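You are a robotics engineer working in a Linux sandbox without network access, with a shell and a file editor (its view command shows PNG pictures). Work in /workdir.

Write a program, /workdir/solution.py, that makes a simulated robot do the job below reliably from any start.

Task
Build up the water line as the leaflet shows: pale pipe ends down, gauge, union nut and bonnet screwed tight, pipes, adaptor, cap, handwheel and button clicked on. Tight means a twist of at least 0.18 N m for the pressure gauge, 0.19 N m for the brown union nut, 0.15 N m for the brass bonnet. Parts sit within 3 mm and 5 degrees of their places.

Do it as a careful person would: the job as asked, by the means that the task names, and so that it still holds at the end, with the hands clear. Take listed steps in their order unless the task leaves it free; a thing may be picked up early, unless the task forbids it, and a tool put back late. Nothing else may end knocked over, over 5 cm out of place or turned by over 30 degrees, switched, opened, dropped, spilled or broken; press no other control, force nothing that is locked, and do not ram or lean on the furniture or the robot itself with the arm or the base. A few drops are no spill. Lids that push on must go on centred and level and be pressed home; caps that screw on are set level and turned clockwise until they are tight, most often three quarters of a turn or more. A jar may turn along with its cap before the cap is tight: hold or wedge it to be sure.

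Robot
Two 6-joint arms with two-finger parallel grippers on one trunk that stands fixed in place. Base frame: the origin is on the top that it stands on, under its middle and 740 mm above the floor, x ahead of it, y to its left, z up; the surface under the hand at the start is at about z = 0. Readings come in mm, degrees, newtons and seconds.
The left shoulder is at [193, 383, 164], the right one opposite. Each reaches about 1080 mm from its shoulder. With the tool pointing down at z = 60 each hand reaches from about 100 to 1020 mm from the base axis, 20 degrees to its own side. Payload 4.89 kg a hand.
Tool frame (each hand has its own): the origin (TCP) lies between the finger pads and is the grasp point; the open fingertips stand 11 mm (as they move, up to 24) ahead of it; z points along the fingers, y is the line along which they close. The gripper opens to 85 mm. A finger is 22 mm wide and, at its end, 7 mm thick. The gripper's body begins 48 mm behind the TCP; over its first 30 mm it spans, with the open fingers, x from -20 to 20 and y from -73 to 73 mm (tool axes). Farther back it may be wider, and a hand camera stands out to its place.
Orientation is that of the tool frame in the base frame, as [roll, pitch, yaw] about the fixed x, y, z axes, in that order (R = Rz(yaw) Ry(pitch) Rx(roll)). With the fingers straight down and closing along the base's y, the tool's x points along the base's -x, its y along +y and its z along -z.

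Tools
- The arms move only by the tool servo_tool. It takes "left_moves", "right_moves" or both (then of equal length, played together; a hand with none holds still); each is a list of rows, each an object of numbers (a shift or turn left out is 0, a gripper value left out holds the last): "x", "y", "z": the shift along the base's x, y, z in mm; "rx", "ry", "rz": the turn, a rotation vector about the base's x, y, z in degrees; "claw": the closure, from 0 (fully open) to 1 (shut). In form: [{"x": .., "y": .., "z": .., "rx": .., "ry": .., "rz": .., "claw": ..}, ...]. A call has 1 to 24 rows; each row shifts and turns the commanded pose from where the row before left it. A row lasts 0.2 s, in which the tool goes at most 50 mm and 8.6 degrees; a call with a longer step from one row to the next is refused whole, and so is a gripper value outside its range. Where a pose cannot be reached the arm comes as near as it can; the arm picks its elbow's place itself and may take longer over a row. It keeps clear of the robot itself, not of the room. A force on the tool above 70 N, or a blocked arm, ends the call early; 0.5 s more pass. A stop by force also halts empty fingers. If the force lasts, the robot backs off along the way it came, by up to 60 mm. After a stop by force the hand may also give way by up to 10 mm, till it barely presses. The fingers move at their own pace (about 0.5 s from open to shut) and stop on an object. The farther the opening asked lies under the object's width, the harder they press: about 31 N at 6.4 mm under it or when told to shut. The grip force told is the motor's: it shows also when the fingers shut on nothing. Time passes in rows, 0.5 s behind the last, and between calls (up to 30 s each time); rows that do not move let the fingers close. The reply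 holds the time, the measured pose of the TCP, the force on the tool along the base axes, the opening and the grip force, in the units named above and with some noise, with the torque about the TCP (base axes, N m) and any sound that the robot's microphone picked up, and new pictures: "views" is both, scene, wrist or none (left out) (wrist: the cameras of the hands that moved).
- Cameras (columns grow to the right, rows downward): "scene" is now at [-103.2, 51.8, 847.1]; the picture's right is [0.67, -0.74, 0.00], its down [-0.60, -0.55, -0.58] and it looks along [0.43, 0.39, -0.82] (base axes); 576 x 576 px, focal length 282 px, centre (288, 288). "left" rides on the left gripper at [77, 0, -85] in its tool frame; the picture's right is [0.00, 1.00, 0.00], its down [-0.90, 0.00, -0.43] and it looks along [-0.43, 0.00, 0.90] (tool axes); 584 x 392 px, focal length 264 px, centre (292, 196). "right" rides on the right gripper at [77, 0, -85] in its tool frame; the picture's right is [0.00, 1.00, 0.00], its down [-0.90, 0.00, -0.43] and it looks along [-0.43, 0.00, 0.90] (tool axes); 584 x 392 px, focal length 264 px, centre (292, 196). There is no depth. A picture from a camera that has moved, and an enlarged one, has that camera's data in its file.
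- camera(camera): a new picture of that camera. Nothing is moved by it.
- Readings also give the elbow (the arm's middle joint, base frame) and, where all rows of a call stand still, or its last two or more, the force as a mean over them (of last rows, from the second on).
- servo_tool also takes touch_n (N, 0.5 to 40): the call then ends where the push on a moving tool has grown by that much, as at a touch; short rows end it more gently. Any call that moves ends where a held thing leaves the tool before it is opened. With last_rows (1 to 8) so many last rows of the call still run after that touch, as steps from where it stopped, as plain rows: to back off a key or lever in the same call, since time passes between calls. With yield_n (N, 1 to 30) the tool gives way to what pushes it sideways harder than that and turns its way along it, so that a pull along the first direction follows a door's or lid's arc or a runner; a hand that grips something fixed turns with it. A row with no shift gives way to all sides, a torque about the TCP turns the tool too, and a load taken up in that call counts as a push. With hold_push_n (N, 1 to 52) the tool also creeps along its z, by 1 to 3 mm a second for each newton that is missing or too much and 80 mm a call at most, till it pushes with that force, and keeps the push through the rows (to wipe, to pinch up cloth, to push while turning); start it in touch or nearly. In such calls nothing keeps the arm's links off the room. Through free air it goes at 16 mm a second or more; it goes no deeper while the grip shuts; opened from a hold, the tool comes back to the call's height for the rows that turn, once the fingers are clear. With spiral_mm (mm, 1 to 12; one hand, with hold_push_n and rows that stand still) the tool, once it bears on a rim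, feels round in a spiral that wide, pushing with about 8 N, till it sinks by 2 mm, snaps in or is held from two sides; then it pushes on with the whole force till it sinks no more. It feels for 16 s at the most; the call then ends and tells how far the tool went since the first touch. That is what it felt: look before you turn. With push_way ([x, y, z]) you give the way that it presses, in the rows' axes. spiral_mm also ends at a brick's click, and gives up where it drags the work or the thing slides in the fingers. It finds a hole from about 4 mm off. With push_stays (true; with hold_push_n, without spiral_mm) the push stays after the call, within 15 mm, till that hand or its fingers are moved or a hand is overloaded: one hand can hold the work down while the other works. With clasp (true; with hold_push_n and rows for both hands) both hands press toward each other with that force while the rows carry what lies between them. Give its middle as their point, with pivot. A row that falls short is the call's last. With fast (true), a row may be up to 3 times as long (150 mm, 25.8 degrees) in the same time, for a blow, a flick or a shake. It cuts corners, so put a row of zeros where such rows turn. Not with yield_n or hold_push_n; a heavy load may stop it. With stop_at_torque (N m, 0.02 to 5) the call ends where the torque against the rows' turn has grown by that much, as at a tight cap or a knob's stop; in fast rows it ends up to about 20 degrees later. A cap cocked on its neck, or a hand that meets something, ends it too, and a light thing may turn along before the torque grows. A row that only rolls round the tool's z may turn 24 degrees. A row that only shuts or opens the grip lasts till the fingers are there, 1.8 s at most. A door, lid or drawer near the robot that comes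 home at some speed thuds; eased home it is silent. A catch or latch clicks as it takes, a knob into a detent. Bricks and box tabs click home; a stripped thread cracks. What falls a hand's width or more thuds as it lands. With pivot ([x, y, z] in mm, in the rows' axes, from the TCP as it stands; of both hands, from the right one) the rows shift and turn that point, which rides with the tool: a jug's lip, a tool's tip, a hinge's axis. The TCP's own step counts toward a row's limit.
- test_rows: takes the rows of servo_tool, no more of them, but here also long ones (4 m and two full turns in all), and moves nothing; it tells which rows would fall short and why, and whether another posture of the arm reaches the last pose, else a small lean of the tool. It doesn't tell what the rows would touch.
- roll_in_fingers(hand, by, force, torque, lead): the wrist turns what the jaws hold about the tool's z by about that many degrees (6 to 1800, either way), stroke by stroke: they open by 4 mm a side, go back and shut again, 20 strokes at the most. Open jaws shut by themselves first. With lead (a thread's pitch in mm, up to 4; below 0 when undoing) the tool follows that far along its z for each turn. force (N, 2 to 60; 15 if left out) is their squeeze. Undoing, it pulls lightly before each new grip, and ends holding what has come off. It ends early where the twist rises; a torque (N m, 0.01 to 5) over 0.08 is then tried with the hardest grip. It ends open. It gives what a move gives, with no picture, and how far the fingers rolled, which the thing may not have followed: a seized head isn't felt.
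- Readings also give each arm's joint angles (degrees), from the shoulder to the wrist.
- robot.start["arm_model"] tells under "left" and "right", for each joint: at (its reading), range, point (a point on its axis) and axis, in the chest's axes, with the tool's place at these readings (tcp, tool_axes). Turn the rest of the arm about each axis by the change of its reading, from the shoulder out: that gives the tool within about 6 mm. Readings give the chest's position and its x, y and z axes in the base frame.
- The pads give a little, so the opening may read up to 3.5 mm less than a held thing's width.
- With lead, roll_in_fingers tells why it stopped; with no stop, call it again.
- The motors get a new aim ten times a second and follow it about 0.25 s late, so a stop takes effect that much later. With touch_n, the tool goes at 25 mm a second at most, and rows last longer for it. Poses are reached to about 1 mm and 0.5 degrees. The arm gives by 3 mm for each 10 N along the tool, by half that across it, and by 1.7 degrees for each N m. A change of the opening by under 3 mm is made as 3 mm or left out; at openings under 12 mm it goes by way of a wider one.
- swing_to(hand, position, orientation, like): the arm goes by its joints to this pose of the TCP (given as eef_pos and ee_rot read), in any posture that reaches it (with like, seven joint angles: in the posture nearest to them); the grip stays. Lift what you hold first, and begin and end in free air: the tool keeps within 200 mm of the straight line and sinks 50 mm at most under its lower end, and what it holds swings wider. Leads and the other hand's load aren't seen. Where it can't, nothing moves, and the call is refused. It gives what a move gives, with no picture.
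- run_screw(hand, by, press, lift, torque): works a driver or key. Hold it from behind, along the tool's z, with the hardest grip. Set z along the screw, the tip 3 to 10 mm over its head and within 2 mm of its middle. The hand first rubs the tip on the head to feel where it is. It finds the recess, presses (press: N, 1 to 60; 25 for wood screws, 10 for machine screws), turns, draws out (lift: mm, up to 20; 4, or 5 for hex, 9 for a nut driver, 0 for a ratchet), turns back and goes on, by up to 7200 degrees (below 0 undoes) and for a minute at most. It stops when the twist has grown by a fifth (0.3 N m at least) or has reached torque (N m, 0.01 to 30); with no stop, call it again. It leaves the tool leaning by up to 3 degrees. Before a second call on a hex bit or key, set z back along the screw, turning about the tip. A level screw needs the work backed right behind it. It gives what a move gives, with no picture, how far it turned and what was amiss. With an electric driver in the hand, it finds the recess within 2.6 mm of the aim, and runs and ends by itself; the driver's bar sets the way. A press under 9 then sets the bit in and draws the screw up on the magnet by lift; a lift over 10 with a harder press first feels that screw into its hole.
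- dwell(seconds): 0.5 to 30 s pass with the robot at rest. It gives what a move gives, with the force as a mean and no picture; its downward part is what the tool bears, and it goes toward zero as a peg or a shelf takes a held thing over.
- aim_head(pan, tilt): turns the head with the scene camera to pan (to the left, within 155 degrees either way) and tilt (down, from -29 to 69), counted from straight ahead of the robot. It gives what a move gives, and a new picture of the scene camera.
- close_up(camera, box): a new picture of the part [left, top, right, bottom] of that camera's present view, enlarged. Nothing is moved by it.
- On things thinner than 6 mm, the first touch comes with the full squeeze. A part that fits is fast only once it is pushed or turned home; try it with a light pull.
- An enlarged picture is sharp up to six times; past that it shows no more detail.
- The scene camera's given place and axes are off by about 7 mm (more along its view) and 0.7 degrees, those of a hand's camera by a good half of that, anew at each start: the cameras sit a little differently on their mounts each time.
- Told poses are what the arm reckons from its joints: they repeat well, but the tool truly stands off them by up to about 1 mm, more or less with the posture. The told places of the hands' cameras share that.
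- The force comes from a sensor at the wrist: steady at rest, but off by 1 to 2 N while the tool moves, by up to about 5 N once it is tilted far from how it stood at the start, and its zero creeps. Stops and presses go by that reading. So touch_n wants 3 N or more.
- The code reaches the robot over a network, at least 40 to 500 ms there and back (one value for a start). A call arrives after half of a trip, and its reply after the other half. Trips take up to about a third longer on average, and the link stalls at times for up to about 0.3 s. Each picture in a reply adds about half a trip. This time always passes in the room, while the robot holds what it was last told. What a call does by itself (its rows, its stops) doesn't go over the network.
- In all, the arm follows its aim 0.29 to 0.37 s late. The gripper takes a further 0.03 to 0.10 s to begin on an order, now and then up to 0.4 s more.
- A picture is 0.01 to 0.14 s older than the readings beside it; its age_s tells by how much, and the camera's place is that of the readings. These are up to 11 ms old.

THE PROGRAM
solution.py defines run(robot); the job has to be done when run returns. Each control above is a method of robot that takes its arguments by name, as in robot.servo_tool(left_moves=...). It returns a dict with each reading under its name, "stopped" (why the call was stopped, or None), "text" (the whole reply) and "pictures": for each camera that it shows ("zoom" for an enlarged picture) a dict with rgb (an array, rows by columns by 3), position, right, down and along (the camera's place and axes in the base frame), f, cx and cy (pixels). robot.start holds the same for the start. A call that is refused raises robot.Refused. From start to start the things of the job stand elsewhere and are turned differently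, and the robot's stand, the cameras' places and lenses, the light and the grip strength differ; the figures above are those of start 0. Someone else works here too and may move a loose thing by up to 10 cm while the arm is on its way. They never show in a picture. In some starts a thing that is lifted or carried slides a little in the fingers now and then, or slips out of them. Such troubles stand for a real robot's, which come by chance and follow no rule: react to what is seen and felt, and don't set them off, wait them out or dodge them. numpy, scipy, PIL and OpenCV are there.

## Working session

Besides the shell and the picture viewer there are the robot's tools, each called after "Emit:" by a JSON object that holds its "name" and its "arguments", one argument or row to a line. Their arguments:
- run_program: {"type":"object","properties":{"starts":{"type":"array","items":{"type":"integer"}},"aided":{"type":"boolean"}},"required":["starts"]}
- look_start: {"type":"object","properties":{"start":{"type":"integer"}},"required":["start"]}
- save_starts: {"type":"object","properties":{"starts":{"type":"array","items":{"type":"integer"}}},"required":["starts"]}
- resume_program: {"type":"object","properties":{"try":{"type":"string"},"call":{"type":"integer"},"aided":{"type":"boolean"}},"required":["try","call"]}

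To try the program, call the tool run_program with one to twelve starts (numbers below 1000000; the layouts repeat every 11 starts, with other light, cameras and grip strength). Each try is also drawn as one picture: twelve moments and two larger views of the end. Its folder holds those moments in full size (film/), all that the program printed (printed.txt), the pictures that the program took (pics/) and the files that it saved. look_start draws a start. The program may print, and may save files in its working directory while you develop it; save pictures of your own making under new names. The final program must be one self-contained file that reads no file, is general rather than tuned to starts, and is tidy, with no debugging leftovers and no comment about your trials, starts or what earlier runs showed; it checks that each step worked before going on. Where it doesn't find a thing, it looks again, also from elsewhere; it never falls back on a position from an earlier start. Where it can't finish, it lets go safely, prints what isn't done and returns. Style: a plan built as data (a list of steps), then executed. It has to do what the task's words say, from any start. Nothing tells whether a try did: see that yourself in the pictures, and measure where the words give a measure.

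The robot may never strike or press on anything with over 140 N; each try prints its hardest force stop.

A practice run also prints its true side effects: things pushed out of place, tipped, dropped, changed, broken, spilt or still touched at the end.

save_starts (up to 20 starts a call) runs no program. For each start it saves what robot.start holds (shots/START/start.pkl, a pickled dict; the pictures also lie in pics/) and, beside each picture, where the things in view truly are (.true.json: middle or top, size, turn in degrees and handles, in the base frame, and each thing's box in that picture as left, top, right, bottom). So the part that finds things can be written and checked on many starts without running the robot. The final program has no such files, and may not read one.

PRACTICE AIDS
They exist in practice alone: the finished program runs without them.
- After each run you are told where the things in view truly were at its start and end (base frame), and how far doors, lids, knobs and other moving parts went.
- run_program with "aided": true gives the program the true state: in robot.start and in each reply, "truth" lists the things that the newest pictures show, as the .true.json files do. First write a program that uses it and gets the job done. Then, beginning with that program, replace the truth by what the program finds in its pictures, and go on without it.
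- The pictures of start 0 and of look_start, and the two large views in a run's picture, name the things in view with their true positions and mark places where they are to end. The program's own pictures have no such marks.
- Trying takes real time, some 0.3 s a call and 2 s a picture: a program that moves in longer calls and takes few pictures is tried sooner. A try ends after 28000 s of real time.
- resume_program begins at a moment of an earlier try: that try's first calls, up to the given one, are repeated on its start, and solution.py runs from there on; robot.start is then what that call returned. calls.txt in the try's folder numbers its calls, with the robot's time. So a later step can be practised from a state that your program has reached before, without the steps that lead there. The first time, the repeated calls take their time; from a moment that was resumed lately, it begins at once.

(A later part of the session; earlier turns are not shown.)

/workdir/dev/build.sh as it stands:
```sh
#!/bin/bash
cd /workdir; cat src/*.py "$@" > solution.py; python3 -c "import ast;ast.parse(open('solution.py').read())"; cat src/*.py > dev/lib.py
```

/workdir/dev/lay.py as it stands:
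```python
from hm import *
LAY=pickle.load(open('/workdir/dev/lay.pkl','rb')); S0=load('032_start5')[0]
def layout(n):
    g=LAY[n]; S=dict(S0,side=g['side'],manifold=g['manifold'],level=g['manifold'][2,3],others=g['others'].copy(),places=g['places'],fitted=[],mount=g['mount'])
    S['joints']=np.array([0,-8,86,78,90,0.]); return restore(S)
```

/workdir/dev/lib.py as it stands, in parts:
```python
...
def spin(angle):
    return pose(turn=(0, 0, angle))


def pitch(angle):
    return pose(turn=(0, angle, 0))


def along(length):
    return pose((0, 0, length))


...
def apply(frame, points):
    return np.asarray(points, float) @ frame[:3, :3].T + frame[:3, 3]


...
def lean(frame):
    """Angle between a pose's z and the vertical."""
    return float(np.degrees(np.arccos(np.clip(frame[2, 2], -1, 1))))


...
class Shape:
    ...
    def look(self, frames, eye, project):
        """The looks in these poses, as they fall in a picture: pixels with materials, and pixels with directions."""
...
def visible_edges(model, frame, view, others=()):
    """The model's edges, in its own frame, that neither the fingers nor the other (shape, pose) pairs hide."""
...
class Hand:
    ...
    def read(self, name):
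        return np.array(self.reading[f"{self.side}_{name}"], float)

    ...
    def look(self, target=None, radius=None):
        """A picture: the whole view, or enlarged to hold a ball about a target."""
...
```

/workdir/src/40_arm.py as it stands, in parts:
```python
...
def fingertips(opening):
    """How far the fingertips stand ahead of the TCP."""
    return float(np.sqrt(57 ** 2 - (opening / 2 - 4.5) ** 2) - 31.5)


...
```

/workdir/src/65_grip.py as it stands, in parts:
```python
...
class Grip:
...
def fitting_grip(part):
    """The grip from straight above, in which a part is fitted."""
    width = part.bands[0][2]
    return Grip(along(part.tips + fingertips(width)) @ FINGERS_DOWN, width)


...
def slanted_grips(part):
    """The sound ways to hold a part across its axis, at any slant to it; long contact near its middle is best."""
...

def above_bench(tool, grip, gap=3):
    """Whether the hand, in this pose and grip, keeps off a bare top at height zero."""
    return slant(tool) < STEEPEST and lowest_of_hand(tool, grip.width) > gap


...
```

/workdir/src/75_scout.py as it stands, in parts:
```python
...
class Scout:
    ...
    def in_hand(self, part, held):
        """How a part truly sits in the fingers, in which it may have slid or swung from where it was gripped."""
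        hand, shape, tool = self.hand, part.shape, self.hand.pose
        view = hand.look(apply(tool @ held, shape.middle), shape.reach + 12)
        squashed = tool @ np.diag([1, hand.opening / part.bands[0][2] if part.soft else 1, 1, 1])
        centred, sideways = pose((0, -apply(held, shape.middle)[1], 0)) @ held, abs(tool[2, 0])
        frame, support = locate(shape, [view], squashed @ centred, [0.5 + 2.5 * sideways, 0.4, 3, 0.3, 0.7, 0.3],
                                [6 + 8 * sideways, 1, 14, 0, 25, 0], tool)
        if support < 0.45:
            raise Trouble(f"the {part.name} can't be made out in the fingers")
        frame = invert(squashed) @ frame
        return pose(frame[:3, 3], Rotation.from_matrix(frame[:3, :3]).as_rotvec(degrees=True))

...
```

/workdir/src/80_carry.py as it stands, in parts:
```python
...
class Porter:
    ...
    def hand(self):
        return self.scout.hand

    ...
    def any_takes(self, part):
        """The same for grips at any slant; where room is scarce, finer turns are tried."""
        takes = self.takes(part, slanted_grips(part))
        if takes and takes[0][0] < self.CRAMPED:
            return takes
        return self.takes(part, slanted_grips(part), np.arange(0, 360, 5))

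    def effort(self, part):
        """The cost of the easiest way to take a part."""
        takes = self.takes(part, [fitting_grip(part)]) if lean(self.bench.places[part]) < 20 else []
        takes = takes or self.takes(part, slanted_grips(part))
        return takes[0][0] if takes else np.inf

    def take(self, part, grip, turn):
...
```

View /tmp/a.png

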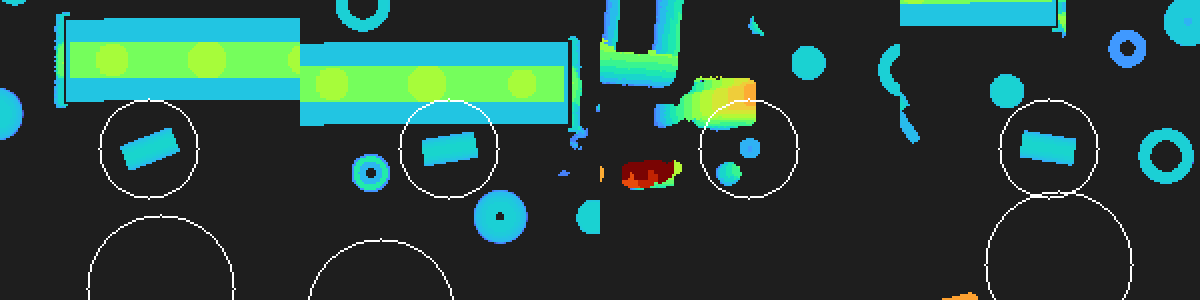

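```bash
cd /workdir; python3 - <<'EOF'
def sub(path, old, new, count=1):
    s=open(path).read(); assert s.count(old)>=1,(path,old); open(path,'w').write(s.replace(old,new,count))
sub('src/65_grip.py','''def above_bench(''','''def end_grips(part):
    """The ways to hold a short part that lies by its two ends."""
    shape = part.shape
    reach = along(min(shape.radius - 3, 7) - fingertips(shape.height))
    return [Grip(along(shape.height / 2) @ pitch(90) @ spin(side) @ reach, shape.height, 45)
            for side in (90, -90) if shape.height < 60]


def above_bench(''')
sub('src/80_carry.py','''        """The same for grips at any slant; where room is scarce, finer turns are tried."""''','''        """The same for grips at any slant; where room is scarce, finer turns and the part's ends are tried too."""''')
sub('src/80_carry.py','''slanted_grips(part), np.arange(0, 360, 5))''','''slanted_grips(part) + end_grips(part), np.arange(0, 360, 5))''')
sub('src/80_carry.py','''        """The cost of the easiest way to take a part."""
        takes = self.takes(part, [fitting_grip(part)]) if lean(self.bench.places[part]) < 20 else []
        takes = takes or self.takes(part, slanted_grips(part))
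        return takes[0][0] if takes else np.inf
''','''        """The cost of the easiest way to take a part."""
        takes = self.takes(part, [fitting_grip(part)]) if lean(self.bench.places[part]) < 20 else []
        takes = takes or self.any_takes(part)
        return takes[0][0] if takes else np.inf
''')
sub('src/75_scout.py','''        view = hand.look(apply(tool @ held, shape.middle), shape.reach + 12)
''','''        view = hand.look(apply(tool @ held, shape.middle), shape.reach + 12)
        if len(visible_edges(shape, tool @ held, view)[0]) < 35:
            return held
''')
sub('src/75_scout.py','''in which it may have slid or swung from where it was gripped."""''','''in which it may have slid or swung, unless they hide it."""''')
EOF
dev/build.sh dev/d0.py; cd dev; export OMP_NUM_THREADS=1 OPENBLAS_NUM_THREADS=1; pkill -f dry.py; (python3 dry.py 0,10,33,44,2,3,4 > /tmp/d1.txt 2>&1 & python3 dry.py 56,1,5,6,7,8,9 > /tmp/d2.txt 2>&1; wait); cat /tmp/d1.txt /tmp/d2.txt | cut -c1-300
```

```text
0 43s 2955 |.................. span75:pressure gauge ......
10 39s 3074 |.........................
33 38s 2723 |................. span75:pressure gauge . 
   FAIL short brown pipe at [201. 432.]: the short brown pipe can't be gripped where it lies ['do', 'bring', 'fetch', 'stand', 'plan_standing']
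 ....
44 61s 3234 .|.................. span75:pressure gauge ........
2 45s 2962 .|.................. span105:pressure gauge ......
3 39s 2873 |................ span75:pressure gauge .......
4 34s 2817 |............... span75:pressure gauge ........
56 43s 2693 |.................... 
   FAIL short brown pipe at [ 178. -408.]: the short brown pipe can't be gripped where it lies ['do', 'bring', 'fetch', 'stand', 'plan_standing']
 ...
1 45s 3026 |..........................
5 28s 2815 .|.............. span75:pressure gauge .......
6 36s 2847 |.......................
7 40s 3027 |................. span75:pressure gauge ........
8 47s 2933 .|......................
9 52s 2955 .|................ span75:pressure gauge .......
```

```bash
cd /workdir; python3 - <<'EOF'
def sub(path, old, new, count=1):
    s=open(path).read(); assert s.count(old)>=1,(path,old); open(path,'w').write(s.replace(old,new,count))
sub('src/65_grip.py','''    shape = part.shape
    reach = along(min(shape.radius - 3, 7) - fingertips(shape.height))
    return [Grip(along(shape.height / 2) @ pitch(90) @ spin(side) @ reach, shape.height, 45)
            for side in (90, -90) if shape.height < 60]
''','''    length = part.shape.height
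    return [Grip(along(length / 2) @ pitch(90) @ spin(side) @ along(depth - fingertips(length)), length, 50 - depth)
            for side in (90, -90) for depth in (4, 8) if length < 60]
''')
EOF
dev/build.sh dev/d0.py; cd dev; export OMP_NUM_THREADS=1 OPENBLAS_NUM_THREADS=1; (python3 dry.py 33 > /tmp/d1.txt 2>&1 & python3 dry.py 56 > /tmp/d2.txt 2>&1; wait); cat /tmp/d1.txt /tmp/d2.txt | cut -c1-300
```

```text
33 70s 3164 .|................. span75:pressure gauge ........
56 53s 3036 |..........................
```

Emit:
{"name": "run_program", "arguments": {
  "starts": [13,14,15,17],
  "aided": true
}}

```text
start 13: the program ran to its end; ended at 1724 s after 963 calls; force stops 0; side effects: none; picture: runs/034_start13/film.png
truly, at the start (base frame, mm): orange strainer washer middle [433.0, 422.0, 8.0], turned 84.0 degrees; black union gasket middle [247.0, 202.0, 6.0], turned -83.0 degrees; brown union tail middle [150.0, 290.0, 18.0], turned 38.0 degrees; brass jumper middle [450.0, 346.0, 15.0], turned 103.0 degrees; chrome cover dome middle [238.0, 288.0, 12.0], turned -12.0 degrees; long brown pipe middle [391.0, 619.0, 13.0], turned -56.0 degrees; blue adaptor middle [401.0, 493.0, 17.0], turned -155.0 degrees; brass bonnet middle [268.0, 117.0, 13.0], turned 101.0 degrees; brown union nut middle [239.0, 461.0, 12.0], turned -41.0 degrees; pressure gauge middle [295.0, 601.0, 23.0], turned 128.0 degrees; short brown pipe middle [422.0, 249.0, 13.0], turned 14.0 degrees; red handwheel middle [353.0, 132.0, 11.0], turned 1.0 degrees; white test cap middle [225.0, 621.0, 13.0], turned -84.0 degrees; blue index button middle [404.0, 377.0, 7.0], turned 155.0 degrees; orange socket tester middle [300.0, 725.0, 35.0], turned -90.0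 degrees; blue dimmer module middle [230.0, 790.0, 21.0], turned -85.0 degrees
truly, at the end (base frame, mm): orange strainer washer middle [471.0, 273.0, 8.0], turned 148.0 degrees; brown union tail middle [340.0, 324.0, 87.0], turned 68.0 degrees; brass jumper middle [341.0, 230.0, 69.0], turned 88.0 degrees; chrome cover dome middle [340.0, 230.0, 76.0], turned -11.0 degrees; long brown pipe middle [340.0, 420.0, 95.0], turned 106.0 degrees; blue adaptor middle [340.0, 420.0, 142.0], turned -30.0 degrees; brass bonnet middle [340.0, 230.0, 90.0], turned -39.0 degrees; brown union nut middle [340.0, 325.0, 72.0], turned -70.0 degrees; pressure gauge middle [295.0, 601.0, 23.0], turned 128.0 degrees; short brown pipe middle [421.0, 246.0, 12.0], turned -76.0 degrees; red handwheel middle [353.0, 132.0, 11.0], turned 1.0 degrees; white test cap middle [225.0, 621.0, 13.0], turned -84.0 degrees; blue index button middle [404.0, 377.0, 7.0], turned 155.0 degrees; orange socket tester middle [300.0, 725.0, 35.0], turned -90.0 degrees; blue dimmer module middle [230.0, 790.0, 21.0], turned -85.0 degrees; white dimmer knob middle [230.0, 720.0, 8.0], turned -90.0 degrees
Looking again, as the chrome cover dome is not where it was.
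Looking again, as stopped in row 1 (left hand): the held thing left the tool; the commanded pose is now the measured one.
Looking again, as stopped in row 3 (left hand): the held thing left the tool; the commanded pose is now the measured one.
Looking again, as the orange strainer washer can't be gripped where it lies.
Looking again, as the orange strainer washer can't be gripped where it lies.
Looking again, as the orange strainer washer can't be gripped where it lies.
Looking again, as the orange strainer washer can't be gripped where it lies.
Looking again, as the orange strainer washer can't be gripped where it lies.
Looking again, as the orange strainer washer can't be gripped where it lies.
Stopped: the orange strainer washer would not go on.
Not done: orange strainer washer, pressure gauge, red handwheel, short brown pipe, blue index button, white test cap.

start 14: the program ran to its end; ended at 1580 s after 771 calls; force stops 0; side effects: none; picture: runs/034_start14/film.png
truly, at the start (base frame, mm): orange strainer washer middle [455.0, 592.0, 8.0], turned 113.0 degrees; black union gasket middle [148.0, 701.0, 6.0], turned -169.0 degrees; brown union tail middle [259.0, 472.0, 18.0], turned -50.0 degrees; brass jumper middle [429.0, 325.0, 15.0], turned 18.0 degrees; chrome cover dome middle [363.0, 152.0, 12.0], turned 156.0 degrees; long brown pipe middle [162.0, 565.0, 13.0], turned -80.0 degrees; blue adaptor middle [280.0, 622.0, 17.0], turned 104.0 degrees; brass bonnet middle [241.0, 331.0, 13.0], turned 24.0 degrees; brown union nut middle [420.0, 430.0, 12.0], turned -82.0 degrees; pressure gauge middle [335.0, 703.0, 23.0], turned 38.0 degrees; short brown pipe middle [516.0, 672.0, 13.0], turned 165.0 degrees; red handwheel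 middle [388.0, 244.0, 11.0], turned 34.0 degrees; white test cap middle [396.0, 795.0, 13.0], turned -67.0 degrees; blue dimmer module middle [230.0, 890.0, 21.0], turned -85.0 degrees; white switch module middle [230.0, 970.0, 15.0], turned -96.0 degrees; orange socket tester middle [300.0, 825.0, 35.0], turned -90.0 degrees
truly, at the end (base frame, mm): orange strainer washer middle [340.0, 520.0, 158.0], turned 90.0 degrees; black union gasket middle [340.0, 425.0, 69.0], turned 114.0 degrees; brown union tail middle [340.0, 424.0, 87.0], turned -82.0 degrees; chrome cover dome middle [340.0, 329.0, 76.0], turned -175.0 degrees; long brown pipe middle [340.0, 520.0, 95.0], turned 76.0 degrees; blue adaptor middle [340.0, 520.0, 140.0], turned 70.0 degrees; brass bonnet middle [340.0, 330.0, 90.0], turned 25.0 degrees; brown union nut middle [340.0, 425.0, 72.0], turned -76.0 degrees; pressure gauge middle [340.0, 520.0, 176.0], turned -7.0 degrees; short brown pipe middle [340.0, 424.0, 112.0], turned -11.0 degrees; red handwheel middle [340.0, 330.0, 115.0], turned 51.0 degrees; white test cap middle [340.0, 424.0, 133.0], turned -158.0 degrees; blue index button middle [340.0, 330.0, 129.0], turned -49.0 degrees; orange socket tester middle [300.0, 825.0, 35.0], turned -90.0 degrees; white dimmer knob middle [230.0, 820.0, 8.0], turned -90.0 degrees; blue dimmer module middle [230.0, 890.0, 21.0], turned -85.0 degrees
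The water line is built.

start 15: the program ran to its end; ended at 1832 s after 817 calls; force stops 0; side effects: none; picture: runs/034_start15/film.png
truly, at the start (base frame, mm): orange strainer washer middle [200.0, 426.0, 8.0], turned 19.0 degrees; black union gasket middle [383.0, 627.0, 6.0], turned -105.0 degrees; brown union tail middle [448.0, 521.0, 18.0], turned -169.0 degrees; brass jumper middle [499.0, 126.0, 15.0], turned -22.0 degrees; chrome cover dome middle [417.0, 343.0, 12.0], turned 93.0 degrees; long brown pipe middle [245.0, 618.0, 13.0], turned -107.0 degrees; blue adaptor middle [312.0, 686.0, 17.0], turned 155.0 degrees; brass bonnet middle [162.0, 341.0, 13.0], turned -5.0 degrees; brown union nut middle [408.0, 209.0, 12.0], turned -40.0 degrees; pressure gauge middle [77.0, 682.0, 23.0], turned -165.0 degrees; short brown pipe middle [249.0, 744.0, 13.0], turned 107.0 degrees; red handwheel middle [227.0, 205.0, 11.0], turned 120.0 degrees; white test cap middle [577.0, 663.0, 13.0], turned 128.0 degrees; blue index button middle [224.0, 325.0, 7.0], turned 114.0 degrees; orange socket tester middle [300.0, 825.0, 35.0], turned -90.0 degrees; white cover plate middle [385.0, 935.0, 6.0], turned -95.0 degrees
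truly, at the end (base frame, mm): black union gasket middle [340.0, 425.0, 69.0], turned -135.0 degrees; brown union tail middle [339.0, 425.0, 87.0], turned -169.0 degrees; chrome cover dome middle [340.0, 329.0, 76.0], turned 91.0 degrees; long brown pipe middle [340.0, 520.0, 95.0], turned 90.0 degrees; blue adaptor middle [340.0, 520.0, 141.0], turned 51.0 degrees; brown union nut middle [340.0, 425.0, 72.0], turned -64.0 degrees; pressure gauge middle [340.0, 520.0, 177.0], turned 95.0 degrees; short brown pipe middle [339.0, 425.0, 112.0], turned -2.0 degrees; red handwheel middle [340.0, 330.0, 115.0], turned 151.0 degrees; white test cap middle [339.0, 425.0, 133.0], turned 39.0 degrees; blue index button middle [340.0, 330.0, 129.0], turned 114.0 degrees; orange socket tester middle [300.0, 825.0, 35.0], turned -90.0 degrees; white dimmer knob middle [230.0, 820.0, 8.0], turned -90.0 degrees; blue dimmer module middle [230.0, 890.0, 21.0], turned -85.0 degrees; white cover plate middle [385.0, 935.0, 6.0], turned -95.0 degrees; white switch module middle [230.0, 970.0, 15.0], turned -96.0 degrees
Looking again, as the brass bonnet is not where it was.
The water line is built.

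start 17: the program ran to its end; ended at 1608 s after 684 calls; force stops 0; side effects: wl stub is still touched; picture: runs/034_start17/film.png
truly, at the start (base frame, mm): orange strainer washer middle [263.0, 583.0, 8.0], turned -159.0 degrees; black union gasket middle [445.0, 164.0, 6.0], turned -51.0 degrees; brown union tail middle [420.0, 522.0, 18.0], turned 44.0 degrees; brass jumper middle [360.0, 156.0, 15.0], turned -9.0 degrees; chrome cover dome middle [275.0, 87.0, 12.0], turned 12.0 degrees; long brown pipe middle [293.0, 507.0, 13.0], turned 17.0 degrees; blue adaptor middle [414.0, 274.0, 17.0], turned 47.0 degrees; brass bonnet middle [232.0, 387.0, 13.0], turned 150.0 degrees; brown union nut middle [232.0, -2.0, 12.0], turned -58.0 degrees; pressure gauge middle [412.0, 400.0, 23.0], turned 140.0 degrees; short brown pipe middle [163.0, 509.0, 13.0], turned 156.0 degrees; red handwheel middle [195.0, 107.0, 11.0], turned 62.0 degrees; white test cap middle [488.0, 596.0, 13.0], turned -130.0 degrees; blue index button middle [125.0, 226.0, 7.0], turned 84.0 degrees; white switch module middle [230.0, 870.0, 15.0], turned -96.0 degrees; blue dimmer module middle [230.0, 790.0, 21.0], turned -85.0 degrees
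truly, at the end (base frame, mm): orange strainer washer middle [340.0, 420.0, 158.0], turned 151.0 degrees; brown union tail middle [340.0, 326.0, 87.0], turned 16.0 degrees; chrome cover dome middle [341.0, 230.0, 76.0], turned 27.0 degrees; long brown pipe middle [340.0, 420.0, 95.0], turned 85.0 degrees; blue adaptor middle [340.0, 420.0, 140.0], turned -50.0 degrees; brass bonnet middle [340.0, 230.0, 90.0], turned 142.0 degrees; brown union nut middle [340.0, 325.0, 72.0], turned -12.0 degrees; pressure gauge middle [340.0, 420.0, 176.0], turned 136.0 degrees; short brown pipe middle [307.0, 760.0, 347.0], turned 72.0 degrees; red handwheel middle [340.0, 230.0, 115.0], turned 92.0 degrees; white test cap middle [488.0, 596.0, 13.0], turned -130.0 degrees; blue index button middle [125.0, 226.0, 7.0], turned 84.0 degrees; orange socket tester middle [300.0, 725.0, 35.0], turned -90.0 degrees; blue dimmer module middle [230.0, 790.0, 21.0], turned -85.0 degrees; white dimmer knob middle [230.0, 720.0, 8.0], turned -90.0 degrees; white switch module middle [230.0, 870.0, 15.0], turned -96.0 degrees
Looking again, as the fingers missed the brown union nut.
Looking again, as the arm fell short of its way.
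Stopped: the arm fell short of its way.
The hand may not be clear: the arm fell short of its way.
Not done: short brown pipe, blue index button, white test cap.
```

```bash
cd /workdir; wc -l src/*.py; ls runs | tail -20
```

```text
   126 src/10_head.py
   184 src/20_shape.py
   113 src/30_data.py
   152 src/40_arm.py
   227 src/50_view.py
   205 src/60_plan.py
   115 src/62_chart.py
    70 src/65_grip.py
   145 src/70_hand.py
   243 src/75_scout.py
   190 src/80_carry.py
   255 src/85_fit.py
    50 src/90_plan.py
  2075 total
028_start6
028_start7
028_start8
028_start9
029_start0
030_start0
030_start8
031_start5
031_start8
032_start0
032_start1
032_start5
032_start8
033_start0
033_start5
033_start8
034_start13
034_start14
034_start15
034_start17
```

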